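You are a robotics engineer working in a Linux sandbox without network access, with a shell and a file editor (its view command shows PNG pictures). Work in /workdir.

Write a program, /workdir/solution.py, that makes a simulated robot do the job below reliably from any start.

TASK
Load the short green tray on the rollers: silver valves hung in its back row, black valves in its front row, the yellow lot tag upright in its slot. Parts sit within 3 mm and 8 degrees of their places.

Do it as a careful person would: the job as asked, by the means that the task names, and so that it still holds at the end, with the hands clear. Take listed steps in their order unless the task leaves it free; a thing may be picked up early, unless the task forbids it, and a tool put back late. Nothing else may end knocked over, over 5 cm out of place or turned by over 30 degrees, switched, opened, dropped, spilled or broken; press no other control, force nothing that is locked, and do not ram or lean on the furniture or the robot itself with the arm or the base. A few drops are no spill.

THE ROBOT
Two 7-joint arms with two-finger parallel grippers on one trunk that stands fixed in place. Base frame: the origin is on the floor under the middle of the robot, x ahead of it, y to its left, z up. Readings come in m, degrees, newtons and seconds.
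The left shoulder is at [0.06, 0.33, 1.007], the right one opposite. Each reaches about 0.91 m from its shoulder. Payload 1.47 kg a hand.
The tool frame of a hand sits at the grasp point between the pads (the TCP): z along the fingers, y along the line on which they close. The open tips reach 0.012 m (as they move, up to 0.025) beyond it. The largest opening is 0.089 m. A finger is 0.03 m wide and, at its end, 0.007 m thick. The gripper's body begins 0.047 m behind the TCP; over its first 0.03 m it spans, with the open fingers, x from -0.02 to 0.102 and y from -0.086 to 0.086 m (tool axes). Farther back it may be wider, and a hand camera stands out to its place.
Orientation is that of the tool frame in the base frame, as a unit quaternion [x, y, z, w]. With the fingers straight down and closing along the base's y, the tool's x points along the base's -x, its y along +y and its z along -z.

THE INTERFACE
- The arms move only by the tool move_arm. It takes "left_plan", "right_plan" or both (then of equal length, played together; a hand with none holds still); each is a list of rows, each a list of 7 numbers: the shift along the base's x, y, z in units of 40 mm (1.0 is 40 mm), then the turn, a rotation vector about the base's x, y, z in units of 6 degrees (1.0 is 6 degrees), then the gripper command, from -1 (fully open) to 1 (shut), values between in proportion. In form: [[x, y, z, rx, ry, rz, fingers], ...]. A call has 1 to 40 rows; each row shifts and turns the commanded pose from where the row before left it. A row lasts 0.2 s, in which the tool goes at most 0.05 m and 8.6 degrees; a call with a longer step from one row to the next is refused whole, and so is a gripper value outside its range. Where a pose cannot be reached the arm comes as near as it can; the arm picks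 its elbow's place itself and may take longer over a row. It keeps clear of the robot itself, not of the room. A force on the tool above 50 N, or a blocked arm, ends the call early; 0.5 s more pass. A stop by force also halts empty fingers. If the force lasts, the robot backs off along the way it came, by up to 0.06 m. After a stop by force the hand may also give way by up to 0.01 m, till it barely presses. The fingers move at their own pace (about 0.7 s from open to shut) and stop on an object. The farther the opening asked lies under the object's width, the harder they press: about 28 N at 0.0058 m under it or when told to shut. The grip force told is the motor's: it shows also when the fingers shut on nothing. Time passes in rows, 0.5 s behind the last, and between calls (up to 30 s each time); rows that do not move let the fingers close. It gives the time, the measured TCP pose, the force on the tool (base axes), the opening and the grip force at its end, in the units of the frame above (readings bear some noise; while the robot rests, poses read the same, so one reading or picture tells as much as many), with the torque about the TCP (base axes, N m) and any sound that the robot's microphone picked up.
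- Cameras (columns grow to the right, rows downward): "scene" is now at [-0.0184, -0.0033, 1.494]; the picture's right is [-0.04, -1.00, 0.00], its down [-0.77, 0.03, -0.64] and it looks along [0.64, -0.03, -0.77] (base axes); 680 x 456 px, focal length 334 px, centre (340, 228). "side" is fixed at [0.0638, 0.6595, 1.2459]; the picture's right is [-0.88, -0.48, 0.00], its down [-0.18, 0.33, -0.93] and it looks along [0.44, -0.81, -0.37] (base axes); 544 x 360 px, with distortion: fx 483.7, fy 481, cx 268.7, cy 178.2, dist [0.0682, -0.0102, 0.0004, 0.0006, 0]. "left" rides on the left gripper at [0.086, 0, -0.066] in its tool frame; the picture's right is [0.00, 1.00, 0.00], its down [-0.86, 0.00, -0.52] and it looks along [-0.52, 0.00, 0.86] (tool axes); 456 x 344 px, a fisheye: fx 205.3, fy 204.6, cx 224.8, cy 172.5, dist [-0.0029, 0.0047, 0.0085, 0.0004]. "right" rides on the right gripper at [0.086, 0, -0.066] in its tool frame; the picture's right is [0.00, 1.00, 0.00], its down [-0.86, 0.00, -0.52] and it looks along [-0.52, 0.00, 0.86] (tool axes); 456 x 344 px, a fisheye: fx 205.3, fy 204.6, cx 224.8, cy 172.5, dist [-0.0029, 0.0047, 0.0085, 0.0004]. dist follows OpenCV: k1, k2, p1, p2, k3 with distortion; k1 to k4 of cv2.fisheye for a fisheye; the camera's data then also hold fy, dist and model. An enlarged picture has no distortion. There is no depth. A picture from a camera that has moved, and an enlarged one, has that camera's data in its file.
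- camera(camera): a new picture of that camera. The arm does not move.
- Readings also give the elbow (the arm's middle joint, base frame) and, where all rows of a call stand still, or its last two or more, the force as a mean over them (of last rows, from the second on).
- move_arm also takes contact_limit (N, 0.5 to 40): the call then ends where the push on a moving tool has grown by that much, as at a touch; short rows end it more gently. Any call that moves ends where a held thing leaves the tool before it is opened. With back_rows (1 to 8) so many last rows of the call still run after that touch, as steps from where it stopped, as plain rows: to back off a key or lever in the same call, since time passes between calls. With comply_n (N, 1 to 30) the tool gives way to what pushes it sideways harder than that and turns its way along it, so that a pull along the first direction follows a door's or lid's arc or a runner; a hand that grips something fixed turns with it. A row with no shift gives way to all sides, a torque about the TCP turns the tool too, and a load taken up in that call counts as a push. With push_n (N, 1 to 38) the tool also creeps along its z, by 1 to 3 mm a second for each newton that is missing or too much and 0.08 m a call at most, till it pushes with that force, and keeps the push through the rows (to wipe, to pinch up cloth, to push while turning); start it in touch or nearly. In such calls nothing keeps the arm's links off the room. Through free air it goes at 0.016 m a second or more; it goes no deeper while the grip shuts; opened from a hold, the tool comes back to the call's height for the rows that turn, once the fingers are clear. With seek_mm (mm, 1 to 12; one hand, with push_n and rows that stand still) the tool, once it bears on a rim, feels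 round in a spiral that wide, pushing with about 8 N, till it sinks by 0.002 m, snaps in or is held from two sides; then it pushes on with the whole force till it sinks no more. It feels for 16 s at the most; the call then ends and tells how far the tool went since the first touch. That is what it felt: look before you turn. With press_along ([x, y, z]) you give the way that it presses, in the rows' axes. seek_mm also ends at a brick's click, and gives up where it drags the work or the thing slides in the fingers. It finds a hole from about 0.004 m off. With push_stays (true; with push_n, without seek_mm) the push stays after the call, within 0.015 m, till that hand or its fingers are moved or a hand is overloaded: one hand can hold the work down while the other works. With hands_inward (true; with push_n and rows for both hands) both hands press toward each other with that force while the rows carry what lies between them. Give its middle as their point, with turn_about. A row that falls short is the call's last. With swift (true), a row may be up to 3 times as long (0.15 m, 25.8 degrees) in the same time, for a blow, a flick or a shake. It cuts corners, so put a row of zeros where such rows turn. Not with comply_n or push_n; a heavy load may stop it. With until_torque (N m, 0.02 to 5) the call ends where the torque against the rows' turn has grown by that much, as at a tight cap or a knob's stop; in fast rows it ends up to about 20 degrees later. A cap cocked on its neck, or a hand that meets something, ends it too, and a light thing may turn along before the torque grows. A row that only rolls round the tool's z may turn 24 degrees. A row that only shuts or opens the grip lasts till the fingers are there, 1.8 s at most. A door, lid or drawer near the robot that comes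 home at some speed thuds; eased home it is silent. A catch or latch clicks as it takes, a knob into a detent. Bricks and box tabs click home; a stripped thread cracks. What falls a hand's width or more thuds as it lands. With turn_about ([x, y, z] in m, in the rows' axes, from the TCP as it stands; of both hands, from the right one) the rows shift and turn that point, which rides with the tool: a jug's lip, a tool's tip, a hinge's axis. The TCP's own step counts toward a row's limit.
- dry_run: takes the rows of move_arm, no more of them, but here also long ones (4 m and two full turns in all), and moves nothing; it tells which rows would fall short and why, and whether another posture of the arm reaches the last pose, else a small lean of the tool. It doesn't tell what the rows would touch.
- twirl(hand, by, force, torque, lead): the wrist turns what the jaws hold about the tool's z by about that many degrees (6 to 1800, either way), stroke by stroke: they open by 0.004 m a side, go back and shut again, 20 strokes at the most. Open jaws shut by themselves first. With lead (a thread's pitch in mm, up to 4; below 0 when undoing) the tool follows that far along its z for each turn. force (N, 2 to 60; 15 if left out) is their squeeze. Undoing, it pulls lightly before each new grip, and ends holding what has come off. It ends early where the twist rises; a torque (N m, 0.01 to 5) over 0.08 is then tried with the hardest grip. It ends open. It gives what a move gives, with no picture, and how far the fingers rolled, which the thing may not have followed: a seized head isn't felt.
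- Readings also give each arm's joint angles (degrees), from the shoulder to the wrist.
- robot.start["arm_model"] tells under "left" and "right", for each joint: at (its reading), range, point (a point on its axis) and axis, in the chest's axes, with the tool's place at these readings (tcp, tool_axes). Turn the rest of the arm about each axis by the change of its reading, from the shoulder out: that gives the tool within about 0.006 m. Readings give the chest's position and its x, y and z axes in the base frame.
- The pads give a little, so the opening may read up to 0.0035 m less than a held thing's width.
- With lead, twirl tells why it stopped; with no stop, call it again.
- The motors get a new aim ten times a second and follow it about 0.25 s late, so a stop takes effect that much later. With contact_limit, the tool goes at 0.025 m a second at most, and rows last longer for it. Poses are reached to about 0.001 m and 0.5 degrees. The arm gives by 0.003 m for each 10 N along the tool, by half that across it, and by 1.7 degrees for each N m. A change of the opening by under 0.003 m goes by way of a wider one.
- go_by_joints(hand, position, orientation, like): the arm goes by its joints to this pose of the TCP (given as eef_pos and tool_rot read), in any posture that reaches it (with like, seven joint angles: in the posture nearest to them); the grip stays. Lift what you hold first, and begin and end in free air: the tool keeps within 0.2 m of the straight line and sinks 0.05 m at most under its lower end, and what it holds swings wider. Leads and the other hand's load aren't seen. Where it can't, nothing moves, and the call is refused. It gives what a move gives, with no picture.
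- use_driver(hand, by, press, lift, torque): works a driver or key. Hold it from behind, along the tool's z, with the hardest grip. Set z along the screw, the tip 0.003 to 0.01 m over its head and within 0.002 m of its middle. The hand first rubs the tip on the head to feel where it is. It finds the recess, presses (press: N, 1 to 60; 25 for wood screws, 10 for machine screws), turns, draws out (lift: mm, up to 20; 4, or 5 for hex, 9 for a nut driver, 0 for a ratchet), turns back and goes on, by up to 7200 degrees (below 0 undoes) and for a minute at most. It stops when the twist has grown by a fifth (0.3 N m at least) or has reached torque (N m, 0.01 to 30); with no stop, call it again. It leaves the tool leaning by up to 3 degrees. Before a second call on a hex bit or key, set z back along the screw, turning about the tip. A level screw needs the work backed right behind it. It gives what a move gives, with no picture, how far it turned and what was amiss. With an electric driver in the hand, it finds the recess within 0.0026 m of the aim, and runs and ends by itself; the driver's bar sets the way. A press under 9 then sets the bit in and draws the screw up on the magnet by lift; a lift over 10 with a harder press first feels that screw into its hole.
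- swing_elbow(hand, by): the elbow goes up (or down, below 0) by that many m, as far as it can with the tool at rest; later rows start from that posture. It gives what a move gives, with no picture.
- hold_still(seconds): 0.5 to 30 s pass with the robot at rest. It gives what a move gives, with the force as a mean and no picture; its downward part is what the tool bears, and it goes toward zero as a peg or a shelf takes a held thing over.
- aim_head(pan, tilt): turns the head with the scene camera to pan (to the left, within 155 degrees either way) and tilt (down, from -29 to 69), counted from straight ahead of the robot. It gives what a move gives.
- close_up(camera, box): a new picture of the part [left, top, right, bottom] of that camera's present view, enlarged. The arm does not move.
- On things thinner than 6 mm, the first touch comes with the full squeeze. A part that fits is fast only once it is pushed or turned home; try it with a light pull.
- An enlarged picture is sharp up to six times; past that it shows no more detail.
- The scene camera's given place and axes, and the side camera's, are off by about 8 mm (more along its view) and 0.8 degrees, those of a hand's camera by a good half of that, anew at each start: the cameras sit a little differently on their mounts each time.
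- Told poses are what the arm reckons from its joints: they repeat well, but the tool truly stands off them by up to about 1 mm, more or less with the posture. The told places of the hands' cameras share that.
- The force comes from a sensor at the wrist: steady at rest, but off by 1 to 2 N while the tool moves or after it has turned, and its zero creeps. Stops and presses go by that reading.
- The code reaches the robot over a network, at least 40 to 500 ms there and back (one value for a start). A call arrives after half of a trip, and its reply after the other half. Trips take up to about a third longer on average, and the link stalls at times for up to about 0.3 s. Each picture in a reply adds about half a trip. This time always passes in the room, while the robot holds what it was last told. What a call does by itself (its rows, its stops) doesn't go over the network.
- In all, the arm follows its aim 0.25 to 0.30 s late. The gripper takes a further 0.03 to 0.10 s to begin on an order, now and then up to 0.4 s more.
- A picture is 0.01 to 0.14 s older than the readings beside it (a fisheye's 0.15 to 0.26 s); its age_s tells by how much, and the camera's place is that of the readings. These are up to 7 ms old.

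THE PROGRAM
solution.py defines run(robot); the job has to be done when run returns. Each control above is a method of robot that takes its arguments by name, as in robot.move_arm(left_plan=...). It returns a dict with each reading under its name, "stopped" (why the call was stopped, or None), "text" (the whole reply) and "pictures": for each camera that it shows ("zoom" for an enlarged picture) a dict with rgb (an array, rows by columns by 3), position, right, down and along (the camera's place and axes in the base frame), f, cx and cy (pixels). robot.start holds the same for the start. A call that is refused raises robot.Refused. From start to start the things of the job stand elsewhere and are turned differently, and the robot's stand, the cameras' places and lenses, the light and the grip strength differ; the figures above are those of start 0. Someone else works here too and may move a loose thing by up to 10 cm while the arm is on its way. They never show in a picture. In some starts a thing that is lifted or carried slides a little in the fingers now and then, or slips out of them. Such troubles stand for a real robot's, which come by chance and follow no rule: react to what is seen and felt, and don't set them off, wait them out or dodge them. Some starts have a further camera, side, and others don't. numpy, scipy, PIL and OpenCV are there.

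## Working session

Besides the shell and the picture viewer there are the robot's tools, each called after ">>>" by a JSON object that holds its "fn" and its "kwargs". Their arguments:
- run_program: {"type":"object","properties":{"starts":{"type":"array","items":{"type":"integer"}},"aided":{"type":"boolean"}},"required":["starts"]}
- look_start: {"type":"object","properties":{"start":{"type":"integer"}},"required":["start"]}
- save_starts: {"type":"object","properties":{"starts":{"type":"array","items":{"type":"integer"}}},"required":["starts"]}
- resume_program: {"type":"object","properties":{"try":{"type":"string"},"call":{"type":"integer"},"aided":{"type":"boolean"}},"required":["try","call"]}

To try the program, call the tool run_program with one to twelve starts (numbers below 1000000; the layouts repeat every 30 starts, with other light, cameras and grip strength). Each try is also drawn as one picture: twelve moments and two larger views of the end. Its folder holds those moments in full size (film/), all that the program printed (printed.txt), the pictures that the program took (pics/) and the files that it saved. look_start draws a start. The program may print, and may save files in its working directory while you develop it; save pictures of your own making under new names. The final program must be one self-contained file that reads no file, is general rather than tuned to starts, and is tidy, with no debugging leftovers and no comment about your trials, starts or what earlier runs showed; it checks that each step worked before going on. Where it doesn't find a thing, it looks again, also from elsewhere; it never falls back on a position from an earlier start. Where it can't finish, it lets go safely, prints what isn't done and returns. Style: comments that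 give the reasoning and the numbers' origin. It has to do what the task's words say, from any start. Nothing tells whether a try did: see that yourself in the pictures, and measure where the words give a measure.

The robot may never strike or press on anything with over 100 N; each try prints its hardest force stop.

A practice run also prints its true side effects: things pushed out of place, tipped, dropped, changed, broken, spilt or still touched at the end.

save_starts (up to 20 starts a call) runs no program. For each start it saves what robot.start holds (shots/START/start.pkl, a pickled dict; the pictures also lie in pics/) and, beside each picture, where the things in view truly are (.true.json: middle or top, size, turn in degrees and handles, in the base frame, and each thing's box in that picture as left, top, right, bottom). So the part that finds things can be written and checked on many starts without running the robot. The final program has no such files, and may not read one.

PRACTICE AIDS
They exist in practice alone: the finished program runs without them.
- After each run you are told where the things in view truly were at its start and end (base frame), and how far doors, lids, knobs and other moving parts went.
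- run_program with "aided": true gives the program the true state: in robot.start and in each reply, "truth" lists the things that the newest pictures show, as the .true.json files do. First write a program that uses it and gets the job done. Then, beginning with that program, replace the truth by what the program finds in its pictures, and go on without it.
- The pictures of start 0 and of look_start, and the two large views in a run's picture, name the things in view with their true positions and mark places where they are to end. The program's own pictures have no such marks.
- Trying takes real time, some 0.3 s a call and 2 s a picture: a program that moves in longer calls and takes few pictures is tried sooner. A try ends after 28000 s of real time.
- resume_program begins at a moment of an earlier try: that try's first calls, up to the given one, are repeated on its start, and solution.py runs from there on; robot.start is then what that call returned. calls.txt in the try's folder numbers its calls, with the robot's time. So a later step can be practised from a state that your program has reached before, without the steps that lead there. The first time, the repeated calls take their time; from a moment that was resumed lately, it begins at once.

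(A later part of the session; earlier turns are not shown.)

```bash
cd /workdir && cat build.sh && wc -l src/*.py && cat src/p1_geometry.py
```

```text
#!/bin/bash
cd /workdir
cat src/p0_doc.py src/p1_geometry.py src/p2_parts.py src/p2b_fallen.py src/p3_hand.py src/p4_job.py 2>/dev/null > solution.py
[ "$1" = dev ] && cat src/dev_tail.py >> solution.py
[ -n "$2" ] && cat $2 >> solution.py
python -m py_compile solution.py && wc -l solution.py; rm -rf __pycache__
   95 src/dev_tail.py
  288 src/p1_geometry.py
  171 src/p2_parts.py
  126 src/p3_hand.py
  388 src/p4_job.py
 1068 total
from dataclasses import dataclass
from functools import cached_property

import cv2
import numpy as np
from scipy import ndimage
from scipy.optimize import least_squares
from scipy.spatial import cKDTree
from scipy.spatial.transform import Rotation

UP = np.array([0.0, 0.0, 1.0])

# ---- The robot (from its description) ----
SIDE = {"left": 1, "right": -1}
FINGERS_DOWN = Rotation.from_quat([0, 1, 0, 0])
CAMERA_IN_TOOL = np.array([0.0864, 0.0, -0.0655])

# ---- The parts (sizes measured by triangulation in the hand cameras' pictures) ----
# The tray's frame: origin amid the countersinks on the deck, x toward the tag's slot.
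ROW_PITCH, HOLE_PITCH = 0.0232, 0.0468
HOLES = np.array([[(row - 2.5) * ROW_PITCH, (k - 2.75 + row % 2 / 2) * HOLE_PITCH, 0.0]
                  for row in range(6) for k in range(6)])
THROAT_DEPTH = 0.008                      # a countersink narrows to its dark bore this far down
DECK_HALF = np.array([0.081, 0.149])      # inside the rim


class View:
    """A picture and its camera, corrected by the error of its mount (shift, turn)."""

    def __init__(self, picture, mount=np.zeros(6)):
        told = Rotation.from_matrix(np.column_stack([picture[k] for k in ("right", "down", "along")]))
        self.picture = picture
        self.origin = picture["position"] + told.apply(mount[:3])
        self.axes = (told * Rotation.from_rotvec(mount[3:])).as_matrix()

    @cached_property
    def edges(self):
        return edge_field(self.picture["rgb"], 1.2)

    def project(self, points):
        """Column and row of base points; the given centre counts from a pixel's edge."""
        p = self.picture
        local = (np.asarray(points) - self.origin) @ self.axes
        if p.get("model") == "fisheye":
            radius = np.hypot(local[..., 0], local[..., 1]) + 1e-12
            angle = np.arctan2(radius, local[..., 2])
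            scale = angle * np.polyval([*p["dist"][::-1], 1], angle ** 2) / radius
        else:
            scale = 1 / np.maximum(local[..., 2], 1e-6)
        focal = np.array([p["f"], p.get("fy", p["f"])])
        return local[..., :2] * scale[..., None] * focal + [p["cx"] - 0.5, p["cy"] - 0.5]

    def sees(self, points, margin=3):
        """Inside the frame, and within the 60 degrees that a fisheye's lit circle spans."""
        pixels = self.project(points)
        size = np.array(self.picture["rgb"].shape[1::-1])
        rays = np.asarray(points) - self.origin
        ahead = rays @ self.axes[:, 2] > 0.5 * np.linalg.norm(rays, axis=-1)
        return ahead & np.all((pixels > margin) & (pixels < size - 1 - margin), axis=-1)

    def slant(self, points):
        """Degrees between the vertical and the sight line to each point."""
        rays = np.asarray(points) - self.origin
        return np.degrees(np.arctan2(np.hypot(rays[..., 0], rays[..., 1]), -rays[..., 2]))

    def plan(self, grid):
        """The picture laid onto a level grid of points: a true-to-scale plan of that plane."""
        pixels = np.clip(self.project(grid), -1e4, 1e4).astype(np.float32)
        return cv2.remap(self.picture["rgb"].astype(np.float32), pixels[..., 0], pixels[..., 1],
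                         cv2.INTER_LINEAR, borderMode=cv2.BORDER_REPLICATE)

    def onto_level(self, pixels, height):
        """Where the sight lines of a distortion-free picture's pixels meet a level plane."""
        p = self.picture
        flat = (np.asarray(pixels, float) + 0.5 - [p["cx"], p["cy"]]) / p["f"]
        rays = np.concatenate([flat, np.ones_like(flat[..., :1])], axis=-1) @ self.axes.T
        return self.origin + rays * (height - self.origin[2]) / np.minimum(rays[..., 2:], -1e-3)


@dataclass
class Tray:
    centre: np.ndarray
    yaw: float      # degrees

    def at(self, points):
        return self.centre + np.asarray(points) @ turn(self.yaw).as_matrix().T

    def local(self, points):
        return (np.asarray(points) - self.centre) @ turn(self.yaw).as_matrix()

    def throats(self):
        return self.at(HOLES) - THROAT_DEPTH * UP


def turn(yaw):
    return Rotation.from_euler("z", yaw, degrees=True)


def unit(vectors):
    return vectors / (np.linalg.norm(vectors, axis=-1, keepdims=True) + 1e-12)


def level_grid(centre, half_x, half_y, step):
    """Points of a level rectangle; rows run along the base's x, columns along its y."""
    xs, ys = (np.arange(-round(h / step), round(h / step) + 1) * step for h in (half_x, half_y))
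    x, y = np.meshgrid(xs, ys, indexing="ij")
    return np.asarray(centre) + np.stack([x, y, np.zeros_like(x)], axis=-1)


def blur(image, sigma):
    return cv2.GaussianBlur(image, (0, 0), sigma)


def peaks(score, least, apart):
    """Index arrays of the local maxima above `least`."""
    return np.nonzero((score == ndimage.maximum_filter(score, apart)) & (score > least))


# Colours are ratios, so that they hold in shade; the added 10 grey levels drown the grain in black.
def greenness(rgb):
    r, g, b = np.moveaxis(rgb, -1, 0)
    return np.minimum(2 * (g - r), g - b) / (g + 10)


def yellowness(rgb):
    r, g, b = np.moveaxis(rgb, -1, 0)
    return np.where(r > 0.95 * g, (np.minimum(r, g) - b) / (r + 10), 0)


def redness(rgb):
    r, g, b = np.moveaxis(rgb, -1, 0)
    return (r - np.maximum(g, b)) / (r + 10)


def edge_field(rgb, sigma, faint=0.025):
    """The edges' normals as complex numbers of twice their angle, so that a dark-to-light
    and a light-to-dark edge count alike. The length is near 1 for every edge steeper than
    `faint` (relative change for each pixel), which keeps glare from outvoting shade."""
    smooth = np.log(blur(rgb.astype(np.float32), sigma) + 12)
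    along_rows, along_columns = np.gradient(smooth, axis=(0, 1))
    slope = along_columns + 1j * along_rows
    return (slope ** 2).mean(axis=-1) / ((np.abs(slope) ** 2).mean(axis=-1) + faint ** 2)


# ---- Finding the tray ----

def dark_spots(view, centre, half, step=0.0007):
    """The bores: dark dots of some 7 mm amid green, as points at the height of `centre`."""
    grid = level_grid(centre, half, half, step)
    plan = view.plan(grid)
    light = np.log(plan[..., 1] + 5)
    dip = blur(light, 0.004 / step) - blur(light, 0.0018 / step)
    usable = view.sees(grid, 6) & (greenness(blur(plan, 0.006 / step)) > 0.2)
    reach = round(0.0045 / step)
    spots = []
    for i, j in zip(*peaks(dip, 0.07, round(0.012 / step))):
        window = np.s_[i - reach:i + reach + 1, j - reach:j + reach + 1]
        if not usable[i, j] or dip[window].size < (2 * reach + 1) ** 2:
            continue
        weight = np.clip(dip[window] - 0.5 * dip[i, j], 0, None)
        # A dot's dip ends within the window; that of a dark line runs on through its border.
        if weight[1:-1, 1:-1].sum() > 0.97 * weight.sum():
            spots.append(np.average(grid[window], axis=(0, 1), weights=weight))
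    return np.reshape(spots, (-1, 3))


def fit_lattice(spots, guess):
    """Fit centre, yaw and scale of the hole pattern (x + iy) to the spots near a guess of them."""
    pattern = HOLES[:, 0] + 1j * HOLES[:, 1]
    centre, factor = guess
    for gate in (0.006, 0.003, 0.002):
        misses = np.abs((centre + factor * pattern)[:, None] - spots)
        matched = misses.min(axis=1) < gate
        if matched.sum() < 4:
            return None
        terms = np.column_stack([np.ones(matched.sum()), pattern[matched]])
        centre, factor = np.linalg.lstsq(terms, spots[misses.argmin(axis=1)[matched]], rcond=None)[0]
    return centre, factor, matched


def find_tray(view, around, half=0.25):
    """Search a picture for the tray's 6 x 6 staggered holes, near a point and about its height.

    Returns the tray and the number of holes that were seen, or None."""
    spots = dark_spots(view, around - THROAT_DEPTH * UP, half)
    if len(spots) < 8:
        return None
    flat = spots[:, 0] + 1j * spots[:, 1]
    # Each hole's nearest neighbours lie along the diagonals: they give the scale, and the yaw
    # up to a quarter turn. The tray lies along the rollers, across the robot's front.
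    steps = (flat[cKDTree(spots).query(spots, 3)[1][:, 1:]] - flat[:, None]).ravel()
    steps = steps[np.abs(np.abs(steps) / np.median(np.abs(steps)) - 1) < 0.1]
    if len(steps) < 8:
        return None
    scale = np.mean(np.abs(steps)) / np.hypot(ROW_PITCH, HOLE_PITCH / 2)
    factor = scale * np.exp(1j * np.angle(-np.sum(steps ** 4)) / 4)
    pattern = factor * (HOLES[:, 0] + 1j * HOLES[:, 1])
    centres = (flat[:, None] - pattern).ravel()
    places = centres[:, None] + pattern
    misses = cKDTree(spots[:, :2]).query(np.stack([places.real, places.imag], axis=-1))[0]
    votes = np.clip(1.3 - misses / 0.006, 0, 1).sum(axis=1)
    # The pattern repeats, and holes may be hidden or filled: of the placings with many votes
    # take the one whose deck is green all along its border.
    best, best_score = None, -np.inf
    for k in np.argsort(-votes)[:120]:
        fit = fit_lattice(flat, (centres[k], factor))
        if fit is None:
            continue
        centre, fitted, matched = fit
        seen_at = np.array([centre.real, centre.imag, spots[0, 2]])
        middle = view.origin + (seen_at - view.origin) / abs(fitted) + THROAT_DEPTH * UP
        tray = Tray(middle, np.degrees(np.angle(fitted)))
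        score = matched.sum() - 30 * off_deck_share(view, tray)
        if score > best_score:
            best, best_score = (tray, int(matched.sum())), score
    return best


def off_deck_share(view, tray):
    """The share of the deck's supposed border that is lit but not green."""
    along = np.linspace(-1, 1, 15)
    square = [(a, s, 0) for a in along for s in (-1, 1)] + [(s, a, 0) for a in along for s in (-1, 1)]
    border = tray.at(np.array(square) * [*(DECK_HALF - 0.004), 0])
    colours = view.plan(border[None])[0]
    return np.mean(view.sees(border) & (greenness(colours) < 0.2) & (colours.max(axis=-1) > 25))


def green_boxes(picture):
    """Boxes round the larger green patches of a picture, the most vivid first."""
    rgb = blur(picture["rgb"].astype(np.float32), 1.5)
    labels, _ = ndimage.label(ndimage.binary_opening(greenness(rgb) > 0.35, iterations=2))
    found = []
    for n, (rows, columns) in enumerate(ndimage.find_objects(labels), 1):
        patch = labels == n
        if patch.sum() > 500:
            pad = 0.15 * (columns.stop - columns.start)
            box = [columns.start - pad, rows.start - pad, columns.stop + pad, rows.stop + pad]
            found.append((rgb[patch, 1].sum(), box))
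    return [box for _, box in sorted(found, reverse=True)]


def match_bores(view, tray, gate):
    """Indices and places of the bores seen steeply enough that their countersink hides no part."""
    throats = tray.throats()
    spots = dark_spots(view, tray.centre - THROAT_DEPTH * UP, 0.17)
    if not len(spots):
        return np.zeros(0, int), spots
    misses, nearest = cKDTree(spots).query(throats)
    indices = np.nonzero((misses < gate) & (view.slant(throats) < 38))[0]
    return indices, spots[nearest[indices]]


def hole_sightings(view, tray):
    indices, spots = match_bores(view, tray, 0.003)
    return indices, view.project(spots)


def shifted_tray(view, tray):
    """The tray after a shift of up to 12 mm, if three of its bores agree on that, else None."""
    indices, spots = match_bores(view, tray, 0.012)
    shifts = spots - tray.throats()[indices]
    if len(shifts) < 3:
        return None
    agreeing = shifts[np.linalg.norm(shifts - np.median(shifts, axis=0), axis=1) < 0.0015]
    if len(agreeing) < max(3, 0.6 * len(shifts)):
        return None
    return Tray(tray.centre + agreeing.mean(axis=0), tray.yaw)


def calibrate(sightings, tray):
    """Fit the level tray and each hand camera's mount to all (hand, picture, indices, pixels).

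    Returns the tray, the mounts and the median miss in pixels."""
    def unpack(x):
        mounts = {hand: x[4 + 6 * k:10 + 6 * k] for k, hand in enumerate(SIDE)}
        return Tray(x[:3], np.degrees(x[3])), mounts

    def misses(x):
        guess, mounts = unpack(x)
        throats = guess.throats()
        seen = [(View(picture, mounts[hand]).project(throats[indices]) - pixels).ravel()
                for hand, picture, indices, pixels in sightings]
        # The mounts are said to be good to about 4 mm and 0.5 degrees (0.009 rad).
        return np.concatenate([*seen, 0.5 * x[4:] / np.tile([0.004] * 3 + [0.009] * 3, 2)])

    start = np.concatenate([tray.centre, [np.radians(tray.yaw)], np.zeros(12)])
    fit = least_squares(misses, start, loss="soft_l1", f_scale=0.4, x_scale=1e-3)
    return *unpack(fit.x), np.median(np.abs(fit.fun))
```

```bash
cd /workdir && cat src/p2_parts.py
```

```text
# ---- Finding the valves and the tag ----

# A valve's place is the centre of its head's upper edge; heights count from the tray's deck.
HEAD_RADIUS = {"silver": 0.0147, "black": 0.0122}
HEAD_MARGIN, STEM_RADIUS, VALVE_LENGTH = 0.002, 0.00275, 0.0945
HEAD_IN_CARRIER, HEAD_SEATED = 0.001, {"silver": 0.004, "black": 0.002}
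SLEEVE_RADII, SLEEVE_UNDER_HEAD = (0.011, 0.0142), 0.060
TAG_WIDTH, TAG_HEIGHT, TAG_TOP_IN_CARRIER = 0.060, 0.065, -0.025
GOOD_FIT = 0.55     # a head's outline scores 0.65 to 0.97, other things stay under 0.45

ANGLES = np.linspace(0, 2 * np.pi, 48, endpoint=False)
RADII = np.column_stack([np.cos(ANGLES), np.sin(ANGLES), 0 * ANGLES])
TANGENTS = np.cross(UP, RADII)


@dataclass(eq=False)
class Head:
    kind: str
    place: np.ndarray
    score: float


def search(score, centre, spans, step):
    """The best point and its score within centre +- spans: on a grid, then on a finer one."""
    best, spans = np.asarray(centre, float), np.asarray(spans, float)
    for _ in range(2):
        axes = [np.arange(-round(span / step), round(span / step) + 1) * step for span in spans]
        points = best + np.stack(np.meshgrid(*axes, indexing="ij"), axis=-1).reshape(-1, len(axes))
        scores = score(points)
        best, spans, step = points[scores.argmax()], np.minimum(spans, step), step / 4
    return best, scores.max()


def outline_score(view, points, tangents):
    """For supposed outlines (points along the last but one axis): 1 if an edge runs all along."""
    pixels = view.project(points)
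    run = view.project(points + 1e-4 * tangents) - pixels
    normal = 1j * (run[..., 0] + 1j * run[..., 1])
    seen = ndimage.map_coordinates(view.edges, [pixels[..., 1], pixels[..., 0]], order=1)
    return (seen * np.exp(-2j * np.angle(normal))).real.mean(axis=-1)


def head_score(view, places, kind):
    """How well level heads fit at these places. A head's outline is its upper edge on the far
    side and the lower edge of its margin on the side toward the camera."""
    near = RADII @ (view.origin - places.mean(axis=0)) > 0
    outline = places[:, None] + HEAD_RADIUS[kind] * RADII - HEAD_MARGIN * near[:, None] * UP
    return outline_score(view, outline, TANGENTS)


def fit_head(views, kind, guess, spans):
    """The place within guess +- spans where a head of that kind fits best, and its score."""
    return search(lambda places: np.mean([head_score(view, places, kind) for view in views], axis=0),
                  guess, spans, 0.0007)


def identify_head(views, guess, spans):
    """The head near a guess, or None."""
    silver, black = (Head(kind, *fit_head(views, kind, guess, spans)) for kind in ("silver", "black"))
    # A silver head's domed face holds smaller circles too: the black outline has to win clearly.
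    head = black if black.score > silver.score + 0.18 else silver
    if redness(mean_colour(views, head.place)) > 0.35:
        head.kind = "red"
    return head if head.score > GOOD_FIT else None


def mean_colour(views, place):
    return np.mean([view.plan(level_grid(place, 0.007, 0.007, 0.001)) for view in views], axis=(0, 1, 2))


def ring_score(field, radius):
    """For each pixel: how well edges run round a circle of that many pixels (1 at best)."""
    reach = int(radius + 4)
    rows, columns = np.mgrid[-reach:reach + 1, -reach:reach + 1]
    offset = columns + 1j * rows
    ring = np.exp(-0.5 * ((np.abs(offset) - radius) / 0.7) ** 2)
    kernel = ring / ring.sum() * np.exp(2j * np.angle(offset))
    return sum(cv2.filter2D(part(field).astype(np.float32), -1, part(kernel).astype(np.float32))
               for part in (np.real, np.imag))


def survey_heads(views, grid):
    """The heads at the grid's height, from overlapping pictures.

    A head lies at the same spot in the plans of all pictures. The sleeves' rings, which look
    much alike, stand lower and so shift from plan to plan: two pictures have to agree."""
    step = grid[0, 1, 1] - grid[0, 0, 1]
    usable = np.array([view.sees(grid, 15) & (view.slant(grid) < 48) for view in views])
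    fields = [edge_field(view.plan(grid), 1.0) for view in views]
    rings = [np.max([ring_score(field, radius / step) for radius in HEAD_RADIUS.values()], axis=0)
             for field in fields]
    agreed = np.sort(ndimage.maximum_filter(rings, (1, 3, 3)) * usable, axis=0)[-2]
    found = [identify_head([view for view, valid in zip(views, usable[:, i, j]) if valid],
                           grid[i, j], [0.003, 0.003, 0])
             for i, j in zip(*peaks(blur(agreed, 0.7), 0.4, round(0.04 / step)))
             if usable[:, i, j].sum() >= 2]
    return [head for head in found if head]


def stem_direction(view, head):
    """The way from a head down its stem. A valve leans by 3 to 7 degrees in its sleeve, with
    its tip under the middle of the sleeve's white ring; without a ring it is taken as plumb."""
    def score(centres):
        return np.mean([outline_score(view, centres[:, None] + radius * RADII, TANGENTS)
                        for radius in SLEEVE_RADII], axis=0)

    ring, fit = search(score, head - SLEEVE_UNDER_HEAD * UP, [0.013, 0.013, 0], 0.0007)
    return unit(np.array([*(ring - head)[:2], -VALVE_LENGTH])) if fit > 0.3 else -UP


def held_valve(view, kind, head, tip, across):
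    """Head and tip of the valve in the fingers, from where they were when it was gripped.

    The head shows how far it has slid down, the stem's two long edges how far it has swung
    `across` the view. The polished tip itself mirrors the deck and can't be made out."""
    def head_fit(moves):
        return head_score(view, head + moves @ [-UP, across], kind)

    def stem_fit(swings):
        stems = (tip + swings * across - head)[:, None]
        middle = head + np.linspace(0.4, 0.9, 40)[:, None] * stems
        flank = STEM_RADIUS * unit(np.cross(stems, middle - view.origin))
        return np.mean([outline_score(view, middle + sign * flank, stems) for sign in (-1, 1)], axis=0)

    move, fit = search(head_fit, [0.006, 0], [0.010, 0.0015], 0.0005)
    if fit > 0.25:
        head, tip = head + move @ [-UP, across], tip - move[0] * UP
    swing, fit = search(stem_fit, [0], [0.016], 0.0004)
    return head, tip + swing * across * (fit > 0.4)


def tag_guesses(view, around, half):
    """(middle, yaw) of the yellow patches about as long as the tag is wide, in the plan at the
    height of `around`. Yaw 0 means long along y. The rollers' yellow stops are half as long."""
    grid = level_grid(around, half, half, 0.001)
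    yellow = (yellowness(blur(view.plan(grid), 1.0)) > 0.4) & view.sees(grid)
    labels, _ = ndimage.label(ndimage.binary_opening(yellow))
    guesses = []
    for n, window in enumerate(ndimage.find_objects(labels), 1):
        points = grid[window][labels[window] == n]
        middle, sides, angle = cv2.minAreaRect(points[:, :2].astype(np.float32))
        if 0.75 < max(sides) / TAG_WIDTH < 1.7:
            guesses.append((np.array([*middle, around[2]]), (angle + 90 * (sides[1] > sides[0])) % 180 - 90))
    return guesses


def fit_tag(view, top, yaw):
    """The middle and yaw of the tag's top edge near a guess, or None, in a picture from above.

    Glare bleaches that edge, so it is sought as a light, not green bar between darker flanks."""
    rgb = blur(view.picture["rgb"].astype(np.float32), 1.5)
    light = rgb[..., :2].min(axis=-1) * (rgb[..., 0] > 0.9 * rgb[..., 1]) / 255
    along = np.linspace(-0.5, 0.5, 31) * TAG_WIDTH

    def points(poses, across):
        """Poses are x, y and the yaw as the swing of the bar's end, so that all are lengths."""
        line = np.exp(2j * poses[:, 2:] / TAG_WIDTH) * (across + 1j * along) + poses[:, :1] + 1j * poses[:, 1:2]
        return np.stack([line.real, line.imag, np.full(line.shape, top[2])], axis=-1)

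    def contrast(poses):
        def sample(across):
            return ndimage.map_coordinates(light, view.project(points(poses, across)).T[::-1], order=1)
        return (np.minimum(sample(-0.001), sample(0.001)) - (sample(-0.004) + sample(0.004)) / 2).mean(axis=0)

    pose, score = search(contrast, [*top[:2], np.radians(yaw) * TAG_WIDTH / 2], [0.014, 0.014, 0.008], 0.001)
    tint = max(yellowness(view.plan(points(pose[None], across))).mean() for across in (-0.002, 0, 0.002))
    if score < 0.15 or tint < 0.15:
        return None
    return np.array([*pose[:2], top[2]]), np.degrees(2 * pose[2] / TAG_WIDTH)
```

```bash
cd /workdir && cat src/p3_hand.py src/dev_tail.py
```

```text
# ---- Moving the arms ----

SHOULDER_X, SHOULDER_Y = 0.06, 0.33
FULL_OPENING = 0.0892
FINGER_REACH, FINGER_HALF_WIDTH = 0.0235, 0.015     # the tips beyond the TCP, at a small opening
TOUCH = 6.0                                         # N: well over the 2 N of error in a moving reading


class Trouble(Exception):
    """A step did not work out."""


def upright(yaw, pitch=0.0):
    """Fingers down and turned by yaw. A pitch about the closing line makes the camera look
    more steeply; one below 0 draws the wrist back toward the camera's side."""
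    return Rotation.from_euler("ZY", [yaw, pitch], degrees=True) * FINGERS_DOWN


def tilting(source, goal):
    """The small rotation that takes one direction to another."""
    axis = np.cross(unit(source), unit(goal))
    return Rotation.from_rotvec(unit(axis) * np.arcsin(np.linalg.norm(axis)))


class Hand:
    """One arm with its gripper and camera."""

    def __init__(self, robot, name):
        self.robot, self.name, self.side = robot, name, SIDE[name]
        self.shoulder = np.array([SHOULDER_X, self.side * SHOULDER_Y])
        self.readings = robot.start
        self.mount = np.zeros(6)
        self.fingers = -1.0
        # The told TCP and the told camera differ by a steady millimetre: reckon as the camera does.
        camera = self.look().origin
        self.offset = camera - self.rotation.apply(CAMERA_IN_TOOL) - self.reading("eef_pos")

    def reading(self, key):
        return np.array(self.readings[f"{self.name}_{key}"])

    @property
    def position(self):
        return self.reading("eef_pos") + self.offset

    @property
    def rotation(self):
        return Rotation.from_quat(self.reading("tool_rot"))

    def look(self, box=None):
        if box is None:
            return View(self.robot.camera(camera=self.name)["pictures"][self.name], self.mount)
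        return View(self.robot.close_up(camera=self.name, box=box)["pictures"]["zoom"], self.mount)

    def yaw_for(self, target, extra=50):
        """A yaw that suits the wrist: its last joint reads about `extra` - 180, and ends at -175."""
        away = target[:2] - self.shoulder
        return np.degrees(np.arctan2(away[1], away[0])) + self.side * extra

    def pitch_for(self, target, yaw):
        """With plumb fingers the arm ends 0.67 m from its shoulder: toward there, lean the wrist back."""
        away = target[:2] - self.shoulder
        ahead = away @ turn(yaw).apply([1, 0, 0])[:2]
        return -np.sign(ahead) * np.interp(np.linalg.norm(away), [0.61, 0.70], [0, 12])

    def try_move(self, *way, step=0.04, **options):
        """Go straight through the (position, rotation) waypoints; tells if it got to the last."""
        position, rotation, rows = self.position, self.rotation, []
        for goal, aim in way:
            shift, spin = goal - position, (aim * rotation.inv()).as_rotvec(degrees=True)
            count = int(1 + max(np.linalg.norm(shift) / step, np.linalg.norm(spin) / 8))
            rows += count * [[*(shift / count / 0.04), *(spin / count / 6), self.fingers]]
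            # The arm follows a good row late: a still row keeps corners sharp and pictures true.
            rows.append([0] * 6 + [self.fingers])
            position, rotation = goal, aim
        for first in range(0, len(rows), 40):
            self.readings = self.robot.move_arm(**{f"{self.name}_plan": rows[first:first + 40]}, **options)
            if self.readings["stopped"]:
                return False
        return (np.linalg.norm(self.position - position) < 0.003
                and (self.rotation * rotation.inv()).magnitude() < np.radians(2))

    def move(self, *way, **options):
        if not self.try_move(*way, **options):
            raise Trouble(f"the {self.name} arm fell short: {self.readings['stopped'] or 'out of reach'}")

    def feel_to(self, position, rotation):
        """Go slowly and stop at a touch; gives the distance that was left."""
        self.try_move((position, rotation), step=0.01, contact_limit=TOUCH)
        return np.linalg.norm(self.position - position)

    def rise_to(self, height):
        if self.position[2] < height - 0.003:
            self.move((np.array([*self.position[:2], height]), self.rotation))

    def view_from(self, place, rotation, box=None):
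        """A picture with the camera at about that place; it knows where it really was taken."""
        if not self.try_move((place - rotation.apply(CAMERA_IN_TOOL), rotation)) and self.readings["stopped"]:
            raise Trouble(f"the {self.name} arm was stopped: {self.readings['stopped']}")
        return self.look(box)

    def open_on_the_way(self, gap):
        self.fingers = max(-1.0, 1 - 2 * gap / FULL_OPENING)

    def grip(self, gap):
        self.open_on_the_way(gap)
        self.readings = self.robot.move_arm(**{f"{self.name}_plan": [[0] * 6 + [self.fingers]]})

    def is_twisted(self, limit):
        """With the upper arm rolled, or the wrist wound the other way, the elbow sinks toward
        the bench and the last joint runs into its end."""
        joints = self.reading("joint angles")
        return abs(joints[2]) > limit or joints[6] > 0

    def park(self, middle_y=0.0):
        """Out to its own side, over all that stands on the bench, in a posture fit for the work."""
        place = np.array([0.36, middle_y + self.side * 0.38, 1.15])
        rotation = upright(self.yaw_for(place))
        self.try_move((place, rotation if self.reading("joint angles")[6] < 0 else self.rotation))
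        if self.is_twisted(20) and self.position[2] > 1.1:
            like = [-self.side * self.yaw_for(place, 0), -25, 0, 110, 0, 95, -130]
            self.readings = self.robot.go_by_joints(hand=self.name, position=place.tolist(),
                                                    orientation=rotation.as_quat().tolist(), like=like)
        if np.linalg.norm(self.position - place) > 0.03:
            raise Trouble(f"the {self.name} arm can't get clear")


# ======== development logging (not part of the final program) ========
import pickle as _pickle, sys as _sys, time as _time, traceback as _tb
_LOG = []
_TXT = open("dev.txt", "w")


def _say(*a):
    print(*a, file=_TXT, flush=True)


def _where():
    f, names = _sys._getframe(2), []
    while f:
        n = f.f_code.co_name
        if n in ("run", "_inner"): 
            if n == "run": break
        elif not n.startswith("<") and n not in ("try_move", "move", "look", "view_from", "work", "load_row", "load_valve"):
            names.append(n)
        f = f.f_back
    return "/".join(names[::-1][-3:])


class _Robot:
    def __init__(s, robot):
        s._r, s.start, s.Refused, s._st, s._n = robot, robot.start, robot.Refused, robot.start, 0

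    def __getattr__(s, name):
        def call(**kw):
            w = _where(); s._n += 1
            try:
                r = getattr(s._r, name)(**kw)
            except s.Refused as e:
                _say(s._n, w, name, "REFUSED", str(e)[:300]); raise
            if name in ("camera", "close_up"):
                p = r["pictures"]["zoom" if name == "close_up" else kw["camera"]]
                j = _JOB[0] if _JOB else None
                _LOG.append(dict(n=s._n, cam=kw["camera"], box=kw.get("box"), tag=w.split("/")[-1], where=w, pic=p, truth=r.get("truth"),
                                 st={k: v for k, v in s._st.items() if k != "pictures"},
                                 tray=j and j.tray and (j.tray.centre.copy(), j.tray.yaw), mounts=j and {h.name: h.mount for h in j.hands}))
                _say(s._n, w, name, kw["camera"], "log", len(_LOG) - 1)
            elif "left_eef_pos" in r:
                s._st = r
                h = kw.get("hand") or ("left" if "left_plan" in kw else "right")
                R = Rotation.from_quat(r[h + "_tool_rot"]); p = np.array(r[h + "_eef_pos"])
                extra = [l[:150] for l in r["text"].split("\n") if l and not l.startswith(("left", "right", "time", "chest", "head", "stopped", "truth"))]
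                held = [(t["name"][:3], np.round(1000 * R.inv().apply(t["centre"] - p)).astype(int).tolist(), t.get("tilt")) for t in r.get("truth") or []
                        if ("valve" in t["name"] or "tag" in t["name"]) and "carrier" not in t["name"] and np.linalg.norm(R.inv().apply(t["centre"] - p)[:2]) < 0.02]
                _say(s._n, w, name[:4], h[0], r["time"], np.round(p, 4), np.round((R * FINGERS_DOWN.inv()).as_euler("ZYX", degrees=True)).astype(int),
                     "F", r[h + "_contact_force"], "gap", r[h + "_finger_gap"], "j", np.round(r[h + "_joint angles"]).astype(int), "ez", r[h + "_elbow"][2],
                     *held, "STOP " + r["stopped"][:200] if r["stopped"] else "", *extra)
            return r
        return call


def _trace(name, show):
    f = globals()[name]
    def _inner(*a, **k):
        r = f(*a, **k)
        _say("   >", name, show(r, *a)); return r
    globals()[name] = _inner


_mm = lambda v: np.round(1000 * np.asarray(v, float), 1).tolist()
_trace("held_valve", lambda r, v, k, h, t, *a: (_mm(r[0] - h), _mm(r[1] - t)))
_trace("stem_direction", lambda r, *a: _mm(r * VALVE_LENGTH))
_trace("shifted_tray", lambda r, v, t: r and _mm(r.centre - t.centre))
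_trace("find_tray", lambda r, *a: r and (_mm(r[0].centre), round(r[0].yaw, 1), r[1]))
_trace("calibrate", lambda r, *a: (_mm(r[0].centre), round(r[0].yaw, 2), [_mm(m) for m in r[1].values()], round(r[2], 2)))
_trace("survey_heads", lambda r, *a: [(h.kind[0], _mm(h.place[:2]), round(float(h.score), 2)) for h in r])
_trace("tag_guesses", lambda r, *a: [(_mm(b[0]), round(b[1], 1)) for b in r])
_trace("fit_tag", lambda r, v, t, y: r and (_mm(r[0]), _mm(r[0] - t), round(float(r[1]), 1)))
_print = print
def print(*a, **k):
    if "file" not in k: _print("!!!", *a, file=_TXT, flush=True)
    _print(*a, **k)
_fit = fit_head
def fit_head(views, kind, guess, spans):
    r = _fit(views, kind, guess, spans)
    if spans[0] > 0.003: _say("   > fit_head", kind, _mm(r[0] - guess), round(r[1], 2))
    return r


_JOB = []
_init = Job.__init__
def _job_init(self, robot):
    _init(self, robot); _JOB.append(self)
Job.__init__ = _job_init
_run = run
def run(robot):
    try:
        _run(_Robot(robot))
    finally:
        _pickle.dump(_LOG, open("log.pkl", "wb"))
```

```bash
cd /workdir && cat src/p4_job.py
```

```text
# ---- The job ----

ROWS = {"silver": HOLES[30:], "black": HOLES[:6]}       # back row and front row, from right to left
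EMPTY, SEATED, UNCLEAR = "empty", "seated", "unclear"
RIM_HEIGHT = 0.010
SLOT_MOUTH, SLOT_DEPTH = np.array([0.0975, 0.0, 0.015]), 0.025
CARRIER_Y = 0.29                                        # the carriers stand on either side of the tray

# The fingers' gap on each part: heads of 30 and 25 mm less the pads' give. A red head has 28 mm.
GAP = {"silver": 0.0294, "black": 0.0246, "tag": 0.004}
# How far beyond the TCP a part's top is taken: 15 and 21 mm of pad stay under it against slides.
HEAD_DEPTH, TAG_DEPTH = 0.009, 0.003
CARRY_HEIGHT = 0.030                                    # of a part's lower end over the deck

# Parts of the hand cameras' pictures: the ground ahead of the fingers, and what they hold.
WIDE_BOX, NEAR_BOX, HELD_BOX = [115, 30, 335, 250], [145, 50, 305, 210], [130, 100, 320, 290]


class Job:
    def __init__(self, robot):
        self.robot = robot
        self.hands = [Hand(robot, name) for name in SIDE]
        self.active = None          # the hand that is not parked
        self.taken = None           # (kind, position, rotation) of the grasp, while a part is held
        self.tray = None
        self.heads = []             # of the valves in the carriers
        self.tag_guesses = []
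        self.holes = {kind: [EMPTY] * len(row) for kind, row in ROWS.items()}
        self.tag_seated = False

    # -- Hands --

    def use(self, hand):
        """Only one hand at a time is over the bench."""
        if self.active and (self.active is not hand or hand.is_twisted(50)):
            self.active.park(self.tray.centre[1])
        self.active = hand
        return hand

    def hand_for(self, place):
        return self.use(self.hands[0 if self.tray.local(place)[1] > 0 else 1])

    def holds(self):
        return self.taken is not None and abs(self.active.reading("finger_gap") - GAP[self.taken[0]]) < 0.0013

    def take(self, kind, position, rotation):
        """Come down on a part along the fingers, grip it and check it by its width."""
        hand = self.active
        hand.move((position + 0.035 * UP, rotation))
        if hand.feel_to(position, rotation) > 0.003:
            raise Trouble(f"the fingers met something on the way down to the {kind} part")
        hand.grip(0)
        self.taken = kind, position, rotation
        if not self.holds():
            self.release()
            raise Trouble(f"what the fingers closed on was not as wide as a {kind} part")

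    def carry(self, *way, step=0.03):
        arrived = self.active.try_move(*way, step=step)
        if not self.holds():
            raise Trouble(f"the {self.taken[0]} part left the fingers")
        if not arrived:
            raise Trouble(f"the {self.taken[0]} part could not be carried: {self.active.readings['stopped']}")

    def release(self):
        """Open by 4 mm a side only, as the neighbours are near, and go up."""
        hand, kind = self.active, self.taken[0]
        hand.grip(max(GAP[kind], hand.reading("finger_gap")) + 0.009)
        self.taken = None
        hand.rise_to(hand.position[2] + 0.045)

    def free_hand(self):
        """After a trouble: put back what is still held where it came from, and go up."""
        hand = self.active
        if self.taken and hand.reading("finger_gap") > 0.002:
            _, position, rotation = self.taken
            above = np.array([*position[:2], self.tray.centre[2] + CARRY_HEIGHT + VALVE_LENGTH + HEAD_DEPTH])
            hand.try_move((np.array([*hand.position[:2], above[2]]), hand.rotation), (above, rotation), step=0.02)
            hand.feel_to(position, rotation)
            self.release()
        self.taken = None
        if hand and self.tray:
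            hand.rise_to(self.tray.centre[2] + 0.1)

    # -- Looking --

    def sight_tray(self):
        """Find the tray roughly with the head's camera, turning the head if need be.

        The big green tray beside the rollers is out of one arm's reach, and so ruled out."""
        for aim in (None, (0, 55), (20, 50), (-20, 50), (0, 40), (0, 65)):
            if aim:
                self.robot.aim_head(pan=aim[0], tilt=aim[1])
            picture = self.robot.camera(camera="scene")["pictures"]["scene"]
            for box in green_boxes(picture)[:3]:
                box = np.clip(box, 0, 2 * picture["rgb"].shape[1::-1]).astype(int).tolist()
                view = View(self.robot.close_up(camera="scene", box=box)["pictures"]["zoom"])
                # Any bench height will do to begin with: the holes' spacing gives the true one.
                middle = view.onto_level([view.picture["cx"], view.picture["cy"]], 0.82)
                tray, holes = find_tray(view, middle, 0.3) or (None, 0)
                if holes >= 16 and abs(tray.centre[1]) < 0.3 and 0.7 < tray.centre[2] < 1.0:
                    return tray
        raise Trouble("the tray was not found")

    def calibrate_cameras(self):
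        """Fix the tray and the hand cameras' mounts from the holes, seen at several wrist turns."""
        # Camera place over the tray (left hand's), yaw and pitch.
        stations = [((-0.03, 0.06, 0.20), 25, 0), ((0, 0.03, 0.19), 70, 25),
                    ((0, 0.05, 0.16), 125, 0), ((-0.03, 0, 0.16), 70, -10)]
        for _ in range(3):
            found = []
            for hand in self.hands:
                self.use(hand)
                for place, extra, pitch in stations:
                    view = hand.view_from(self.tray.at(np.multiply(place, [1, hand.side, 1])),
                                          upright(hand.yaw_for(self.tray.centre, extra), pitch))
                    tray, holes = find_tray(view, self.tray.centre) or (None, 0)
                    if holes >= 12:
                        found.append((hand.name, view, tray))
            if not found:
                self.use(None)
                self.tray = self.sight_tray()
                continue
            # A picture that took the pattern a hole further on is 33 mm or more off the others.
            self.tray = Tray(np.median([tray.centre for *_, tray in found], axis=0),
                             np.median([tray.yaw for *_, tray in found]))
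            sightings = [(name, view.picture, *hole_sightings(view, tray)) for name, view, tray in found
                         if np.linalg.norm((tray.centre - self.tray.centre)[:2]) < 0.02]
            if all(sum(name == seen[0] for seen in sightings) >= 3 for name in SIDE):
                tray, mounts, miss = calibrate(sightings, self.tray)
                if miss < 0.6:
                    self.tray = tray
                    for hand in self.hands:
                        hand.mount = mounts[hand.name]
                    return
        raise Trouble("the hand cameras could not make out the tray's holes")

    def follow_tray(self, view):
        """The tray rolls a little between its stops, and may be moved: measure it anew."""
        tray = shifted_tray(view, self.tray)
        if tray is None:
            tray, holes = find_tray(self.active.look(), self.tray.centre) or (None, 0)
            if holes < 8:
                raise Trouble("the tray is not where it was")
            tray.centre[2] = self.tray.centre[2]
        self.tray = tray

    def survey(self, hand, spread=0.0):
        """Note the valves and the tag on a hand's side; with a spread, from further places too."""
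        self.use(hand)
        stations = [(-0.02, -0.05), (0.03, 0), (-0.02, 0.05)] + [(0, 0.05 + spread), (-spread, 0)] * (spread > 0)
        places = self.tray.at([[x, hand.side * (CARRIER_Y + y), 0.22] for x, y in stations])
        views = [hand.view_from(place, upright(hand.yaw_for(place, 60), 20), WIDE_BOX) for place in places]
        middle = self.tray.at([0, hand.side * (CARRIER_Y + 0.05), 0])

        def is_here(place):
            return hand.side * self.tray.local(place)[1] > DECK_HALF[1]

        heads = survey_heads(views, level_grid(middle + HEAD_IN_CARRIER * UP, 0.2, 0.2, 0.0008))
        self.heads = ([head for head in self.heads if not is_here(head.place)]
                      + [head for head in heads if is_here(head.place)])
        tags = [tag for view in views for tag in tag_guesses(view, middle + TAG_TOP_IN_CARRIER * UP, 0.2)]
        self.tag_guesses = ([tag for tag in self.tag_guesses if not is_here(tag[0])]
                            + [tag for tag in tags if is_here(tag[0])])

    def inspect(self):
        """Check each place of both rows from two sides: the right head, centred and fully down."""
        hand = self.use(self.active or self.hands[0])
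        hand.open_on_the_way(FULL_OPENING)
        rotation = upright(self.tray.yaw + hand.side * 10)
        views = [hand.view_from(self.tray.at([-0.08, hand.side * y, 0.2]), rotation) for y in (0.08, -0.03)]
        self.follow_tray(views[-1])
        for kind, row in ROWS.items():
            for k, seat in enumerate(self.tray.at(row) + HEAD_SEATED[kind] * UP):
                head = identify_head(views, seat, [0.004, 0.004, 0.007])
                if greenness(mean_colour(views, seat)) > 0.35:
                    self.holes[kind][k] = EMPTY
                elif head and head.kind == kind and np.all(np.abs(head.place - seat) < [0.003, 0.003, 0.005]):
                    self.holes[kind][k] = SEATED
                else:
                    self.holes[kind][k] = UNCLEAR

    # -- The valves --

    def load_row(self, kind):
        """Fill a row, each hand from its own end inward."""
        holes, searches, troubles = self.holes[kind], 0, 0
        while holes.count(SEATED) < len(holes) and troubles < 8:
            heads = sorted((head for head in self.heads if head.kind == kind), key=lambda head: -head.score)
            try:
                if heads and EMPTY in holes:
                    # Stay with the hand that is out, and take the valve nearest to the tray first.
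                    self.load_valve(min(heads[:holes.count(EMPTY)], key=lambda head: (
                        self.active.side * self.tray.local(head.place)[1] < 0, abs(self.tray.local(head.place)[1]))))
                elif searches < 2:
                    searches += 1
                    self.inspect()
                    for hand in self.hands * (EMPTY in holes):
                        self.survey(hand, spread=0.04 * searches)
                else:
                    break
            except Trouble as trouble:
                print(f"Trying again, as {trouble}.")
                troubles, searches = troubles + 1, 0
                self.free_hand()

    def load_valve(self, found):
        self.heads.remove(found)
        kind, hand = found.kind, self.hand_for(found.place)
        empty = [k for k, state in enumerate(self.holes[kind]) if state == EMPTY]
        k = empty[-1] if hand.side > 0 else empty[0]
        hole = self.tray.at(ROWS[kind][k])
        # The fingers close along the row, so that they keep off the back and front rims.
        yaw = self.tray.yaw + hand.side * max(0, hand.side * (hand.yaw_for(hole, 20) - self.tray.yaw))
        rotation = upright(yaw, hand.pitch_for(hole, yaw))
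        head, tip = self.pick_valve(kind, found.place, hand.pitch_for(hole, yaw))
        self.holes[kind][k] = UNCLEAR
        self.hang_valve(kind, ROWS[kind][k], head, tip, rotation)
        self.check_seat(kind, ROWS[kind][k], rotation)
        self.holes[kind][k] = SEATED

    def pick_valve(self, kind, guess, pitch):
        """Take a valve by the edge of its head; gives its head and tip in the tool's frame."""
        hand = self.active
        yaw = hand.yaw_for(guess)
        hand.open_on_the_way(GAP[kind] + 0.013)
        # From 55 mm aside, the head leaves most of its sleeve in sight.
        view = hand.view_from(guess + turn(yaw).apply([-0.055, 0, 0.14]), upright(yaw), NEAR_BOX)
        head, fit = fit_head([view], kind, guess, [0.012, 0.012, 0])
        if fit < GOOD_FIT:
            raise Trouble(f"a {kind} valve is no longer where it was")
        stem = stem_direction(view, head)
        rotation = tilting(-UP, stem) * upright(yaw, pitch)
        position = head - rotation.apply([0, 0, HEAD_DEPTH])
        self.take(kind, position, rotation)
        ends = hand.rotation.inv().apply([head, head + VALVE_LENGTH * stem] - hand.position)
        ends[0, 1] = 0      # the pads have centred the head, while the sleeve held the tip
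        # Out of the sleeve, which is 35 mm deep, along the stem; then over the other heads.
        drawn = position - 0.04 * stem
        lift = self.tray.centre[2] + CARRY_HEIGHT + VALVE_LENGTH - head[2]
        self.carry((drawn, rotation), (drawn + (lift - 0.04) * UP, rotation), step=0.02)
        return ends

    def hang_valve(self, kind, hole, head, tip, rotation):
        """Let the held valve down into a hole (tray's frame) till the fingers near the deck."""
        hand = self.active

        def pose(tip_height, ahead=0.0):
            plumb = tilting(rotation.apply(tip - head), -UP) * rotation
            return self.tray.at(hole + [ahead, 0, tip_height]) - plumb.apply(tip), plumb

        # A countersink leads the tip in from 8 mm off. If it lands on the deck all the same, it
        # has swung along the camera's line of sight, where the picture can't tell.
        for ahead in (0, 0.008, -0.008):
            self.carry(pose(CARRY_HEIGHT))
            view = hand.look(HELD_BOX)
            self.follow_tray(view)
            ends = held_valve(view, kind, *(hand.position + hand.rotation.apply([head, tip])),
                              hand.rotation.apply([0, 1, 0]))
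            head, tip = hand.rotation.inv().apply(ends - hand.position)
            self.carry(pose(0.018, ahead))
            position, plumb = pose(0)
            corners = plumb.apply([[x, 0, FINGER_REACH] for x in (-FINGER_HALF_WIDTH, FINGER_HALF_WIDTH)])
            # At the two corner holes the outer finger stands over the rim.
            floor = self.tray.centre[2] + RIM_HEIGHT * (abs(hole[1]) + 0.03 > DECK_HALF[1])
            position[2] = floor + 0.004 - corners[:, 2].min()
            if ahead and hand.feel_to(*pose(-0.015, ahead)) > 0.003:
                continue
            left = hand.feel_to(position, plumb)
            if left < 0.008 or not self.holds():
                return self.release()
            self.carry((hand.position + (pose(CARRY_HEIGHT)[0][2] - hand.position[2]) * UP, hand.rotation))
        raise Trouble(f"a {kind} valve would not go into its hole")

    def check_seat(self, kind, hole, rotation):
        view = self.active.view_from(self.tray.at(hole + [-0.075, 0, 0.16]), rotation, WIDE_BOX)
        self.follow_tray(view)
        seat = self.tray.at(hole) + HEAD_SEATED[kind] * UP
        place, fit = fit_head([view], kind, seat, [0.006, 0.006, 0])
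        if fit < GOOD_FIT or np.linalg.norm(place - seat) > 0.003:
            raise Trouble(f"a {kind} valve is not seen hanging in its hole")

    # -- The tag --

    def sight_tag(self, top, yaw):
        """The middle and yaw of the tag's top edge, from straight above a guess of them, or None."""
        hand = self.active
        hand.open_on_the_way(0.022)
        for _ in range(3):
            view = hand.view_from(top + turn(yaw).apply([0, hand.side * -0.02, 0.16]),
                                  upright(yaw + hand.side * 90, 5), NEAR_BOX)
            found = fit_tag(view, top, yaw)
            # From aside, the tag's face would widen the bar.
            if found is None or np.linalg.norm(found[0] - top) < 0.004:
                return found
            top, yaw = found
        return None

    def load_tag(self):
        searches, troubles = 0, 0
        while not self.tag_seated and troubles < 4:
            try:
                if self.tag_guesses:
                    top, yaw = self.tag_guesses.pop(0)
                    self.hand_for(top)
                    found = self.sight_tag(top, yaw)
                    if found:
                        self.move_tag(*found)
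                elif searches < 2:
                    searches += 1
                    for hand in self.hands:
                        self.survey(hand, spread=0.04 * searches)
                else:
                    break
            except Trouble as trouble:
                print(f"Trying again, as {trouble}.")
                troubles, searches = troubles + 1, 0
                self.free_hand()

    def move_tag(self, top, yaw):
        """Carry the tag to the slot without turning it round, so that its text still faces the front."""
        hand = self.active
        pitch = hand.pitch_for(self.tray.at(SLOT_MOUTH), self.tray.yaw + hand.side * 90)
        rotation = upright(yaw + hand.side * 90, pitch)
        foot = rotation.inv().apply(-(TAG_DEPTH + TAG_HEIGHT) * UP)
        position = top + TAG_DEPTH * UP
        self.take("tag", position, rotation)

        def pose(foot_height, aside=0.0):
            aligned = upright(self.tray.yaw + hand.side * 90, pitch)
            return self.tray.at(SLOT_MOUTH + [0, aside, foot_height]) - aligned.apply(foot), aligned

        clear = CARRY_HEIGHT - SLOT_MOUTH[2] + 0.005
        self.carry((np.array([*position[:2], pose(clear)[0][2]]), rotation), step=0.02)
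        # The slot's mouth is 5 mm longer than the tag is wide, and the tag may turn between the pads.
        for aside in (0, 0.004, -0.004, 0.008, -0.008):
            self.carry(pose(clear, aside))
            self.follow_tray(hand.look(HELD_BOX))
            self.carry(pose(clear - 0.005, aside))
            # Aimed 3 mm past the bottom; a tag that has slid in the fingers touches it sooner.
            if hand.feel_to(*pose(-SLOT_DEPTH - 0.003, aside)) < 0.018 or not self.holds():
                self.release()
                return self.check_tag()
        raise Trouble("the tag would not go into its slot")

    def check_tag(self):
        top = self.tray.at(SLOT_MOUTH) + (TAG_HEIGHT - SLOT_DEPTH) * UP
        found = self.sight_tag(top, self.tray.yaw)
        self.tag_seated = (found is not None and np.linalg.norm(found[0] - top) < 0.004
                           and abs(found[1] - self.tray.yaw) < 6)
        if not self.tag_seated:
            raise Trouble("the tag is not seen standing in its slot")

    # -- All of it --

    def work(self):
        for hand in self.hands:
            hand.park()
        self.tray = self.sight_tray()
        self.calibrate_cameras()
        for hand in reversed(self.hands):
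            self.survey(hand)
        # In the order of the leaflet behind the tray; what the last look finds amiss gets a second round.
        for _ in range(2):
            for kind in ROWS:
                self.load_row(kind)
            self.load_tag()
            self.inspect()
            if not self.missing():
                break

    def missing(self):
        counts = {kind: len(holes) - holes.count(SEATED) for kind, holes in self.holes.items()}
        return ([f"{count} {kind} valve(s)" for kind, count in counts.items() if count]
                + ["the lot tag"] * (not self.tag_seated))


def run(robot):
    job = Job(robot)
    for step in (job.work, job.free_hand, lambda: job.use(None)):
        try:
            step()
        except (Trouble, robot.Refused) as trouble:
            print(f"Giving up, as {trouble}.")
    missing = job.missing()
    print(f"Not in place: {', '.join(missing)}." if missing else "The tray is loaded.")
```

```bash
cd /workdir && ./build.sh dev && ls runs
```

```text
1068 solution.py
002_start0
003_start0
004_start0
005_start1
005_start11
005_start2
005_start3
005_start7
005_start9
006_start0
006_start3
006_start7
```

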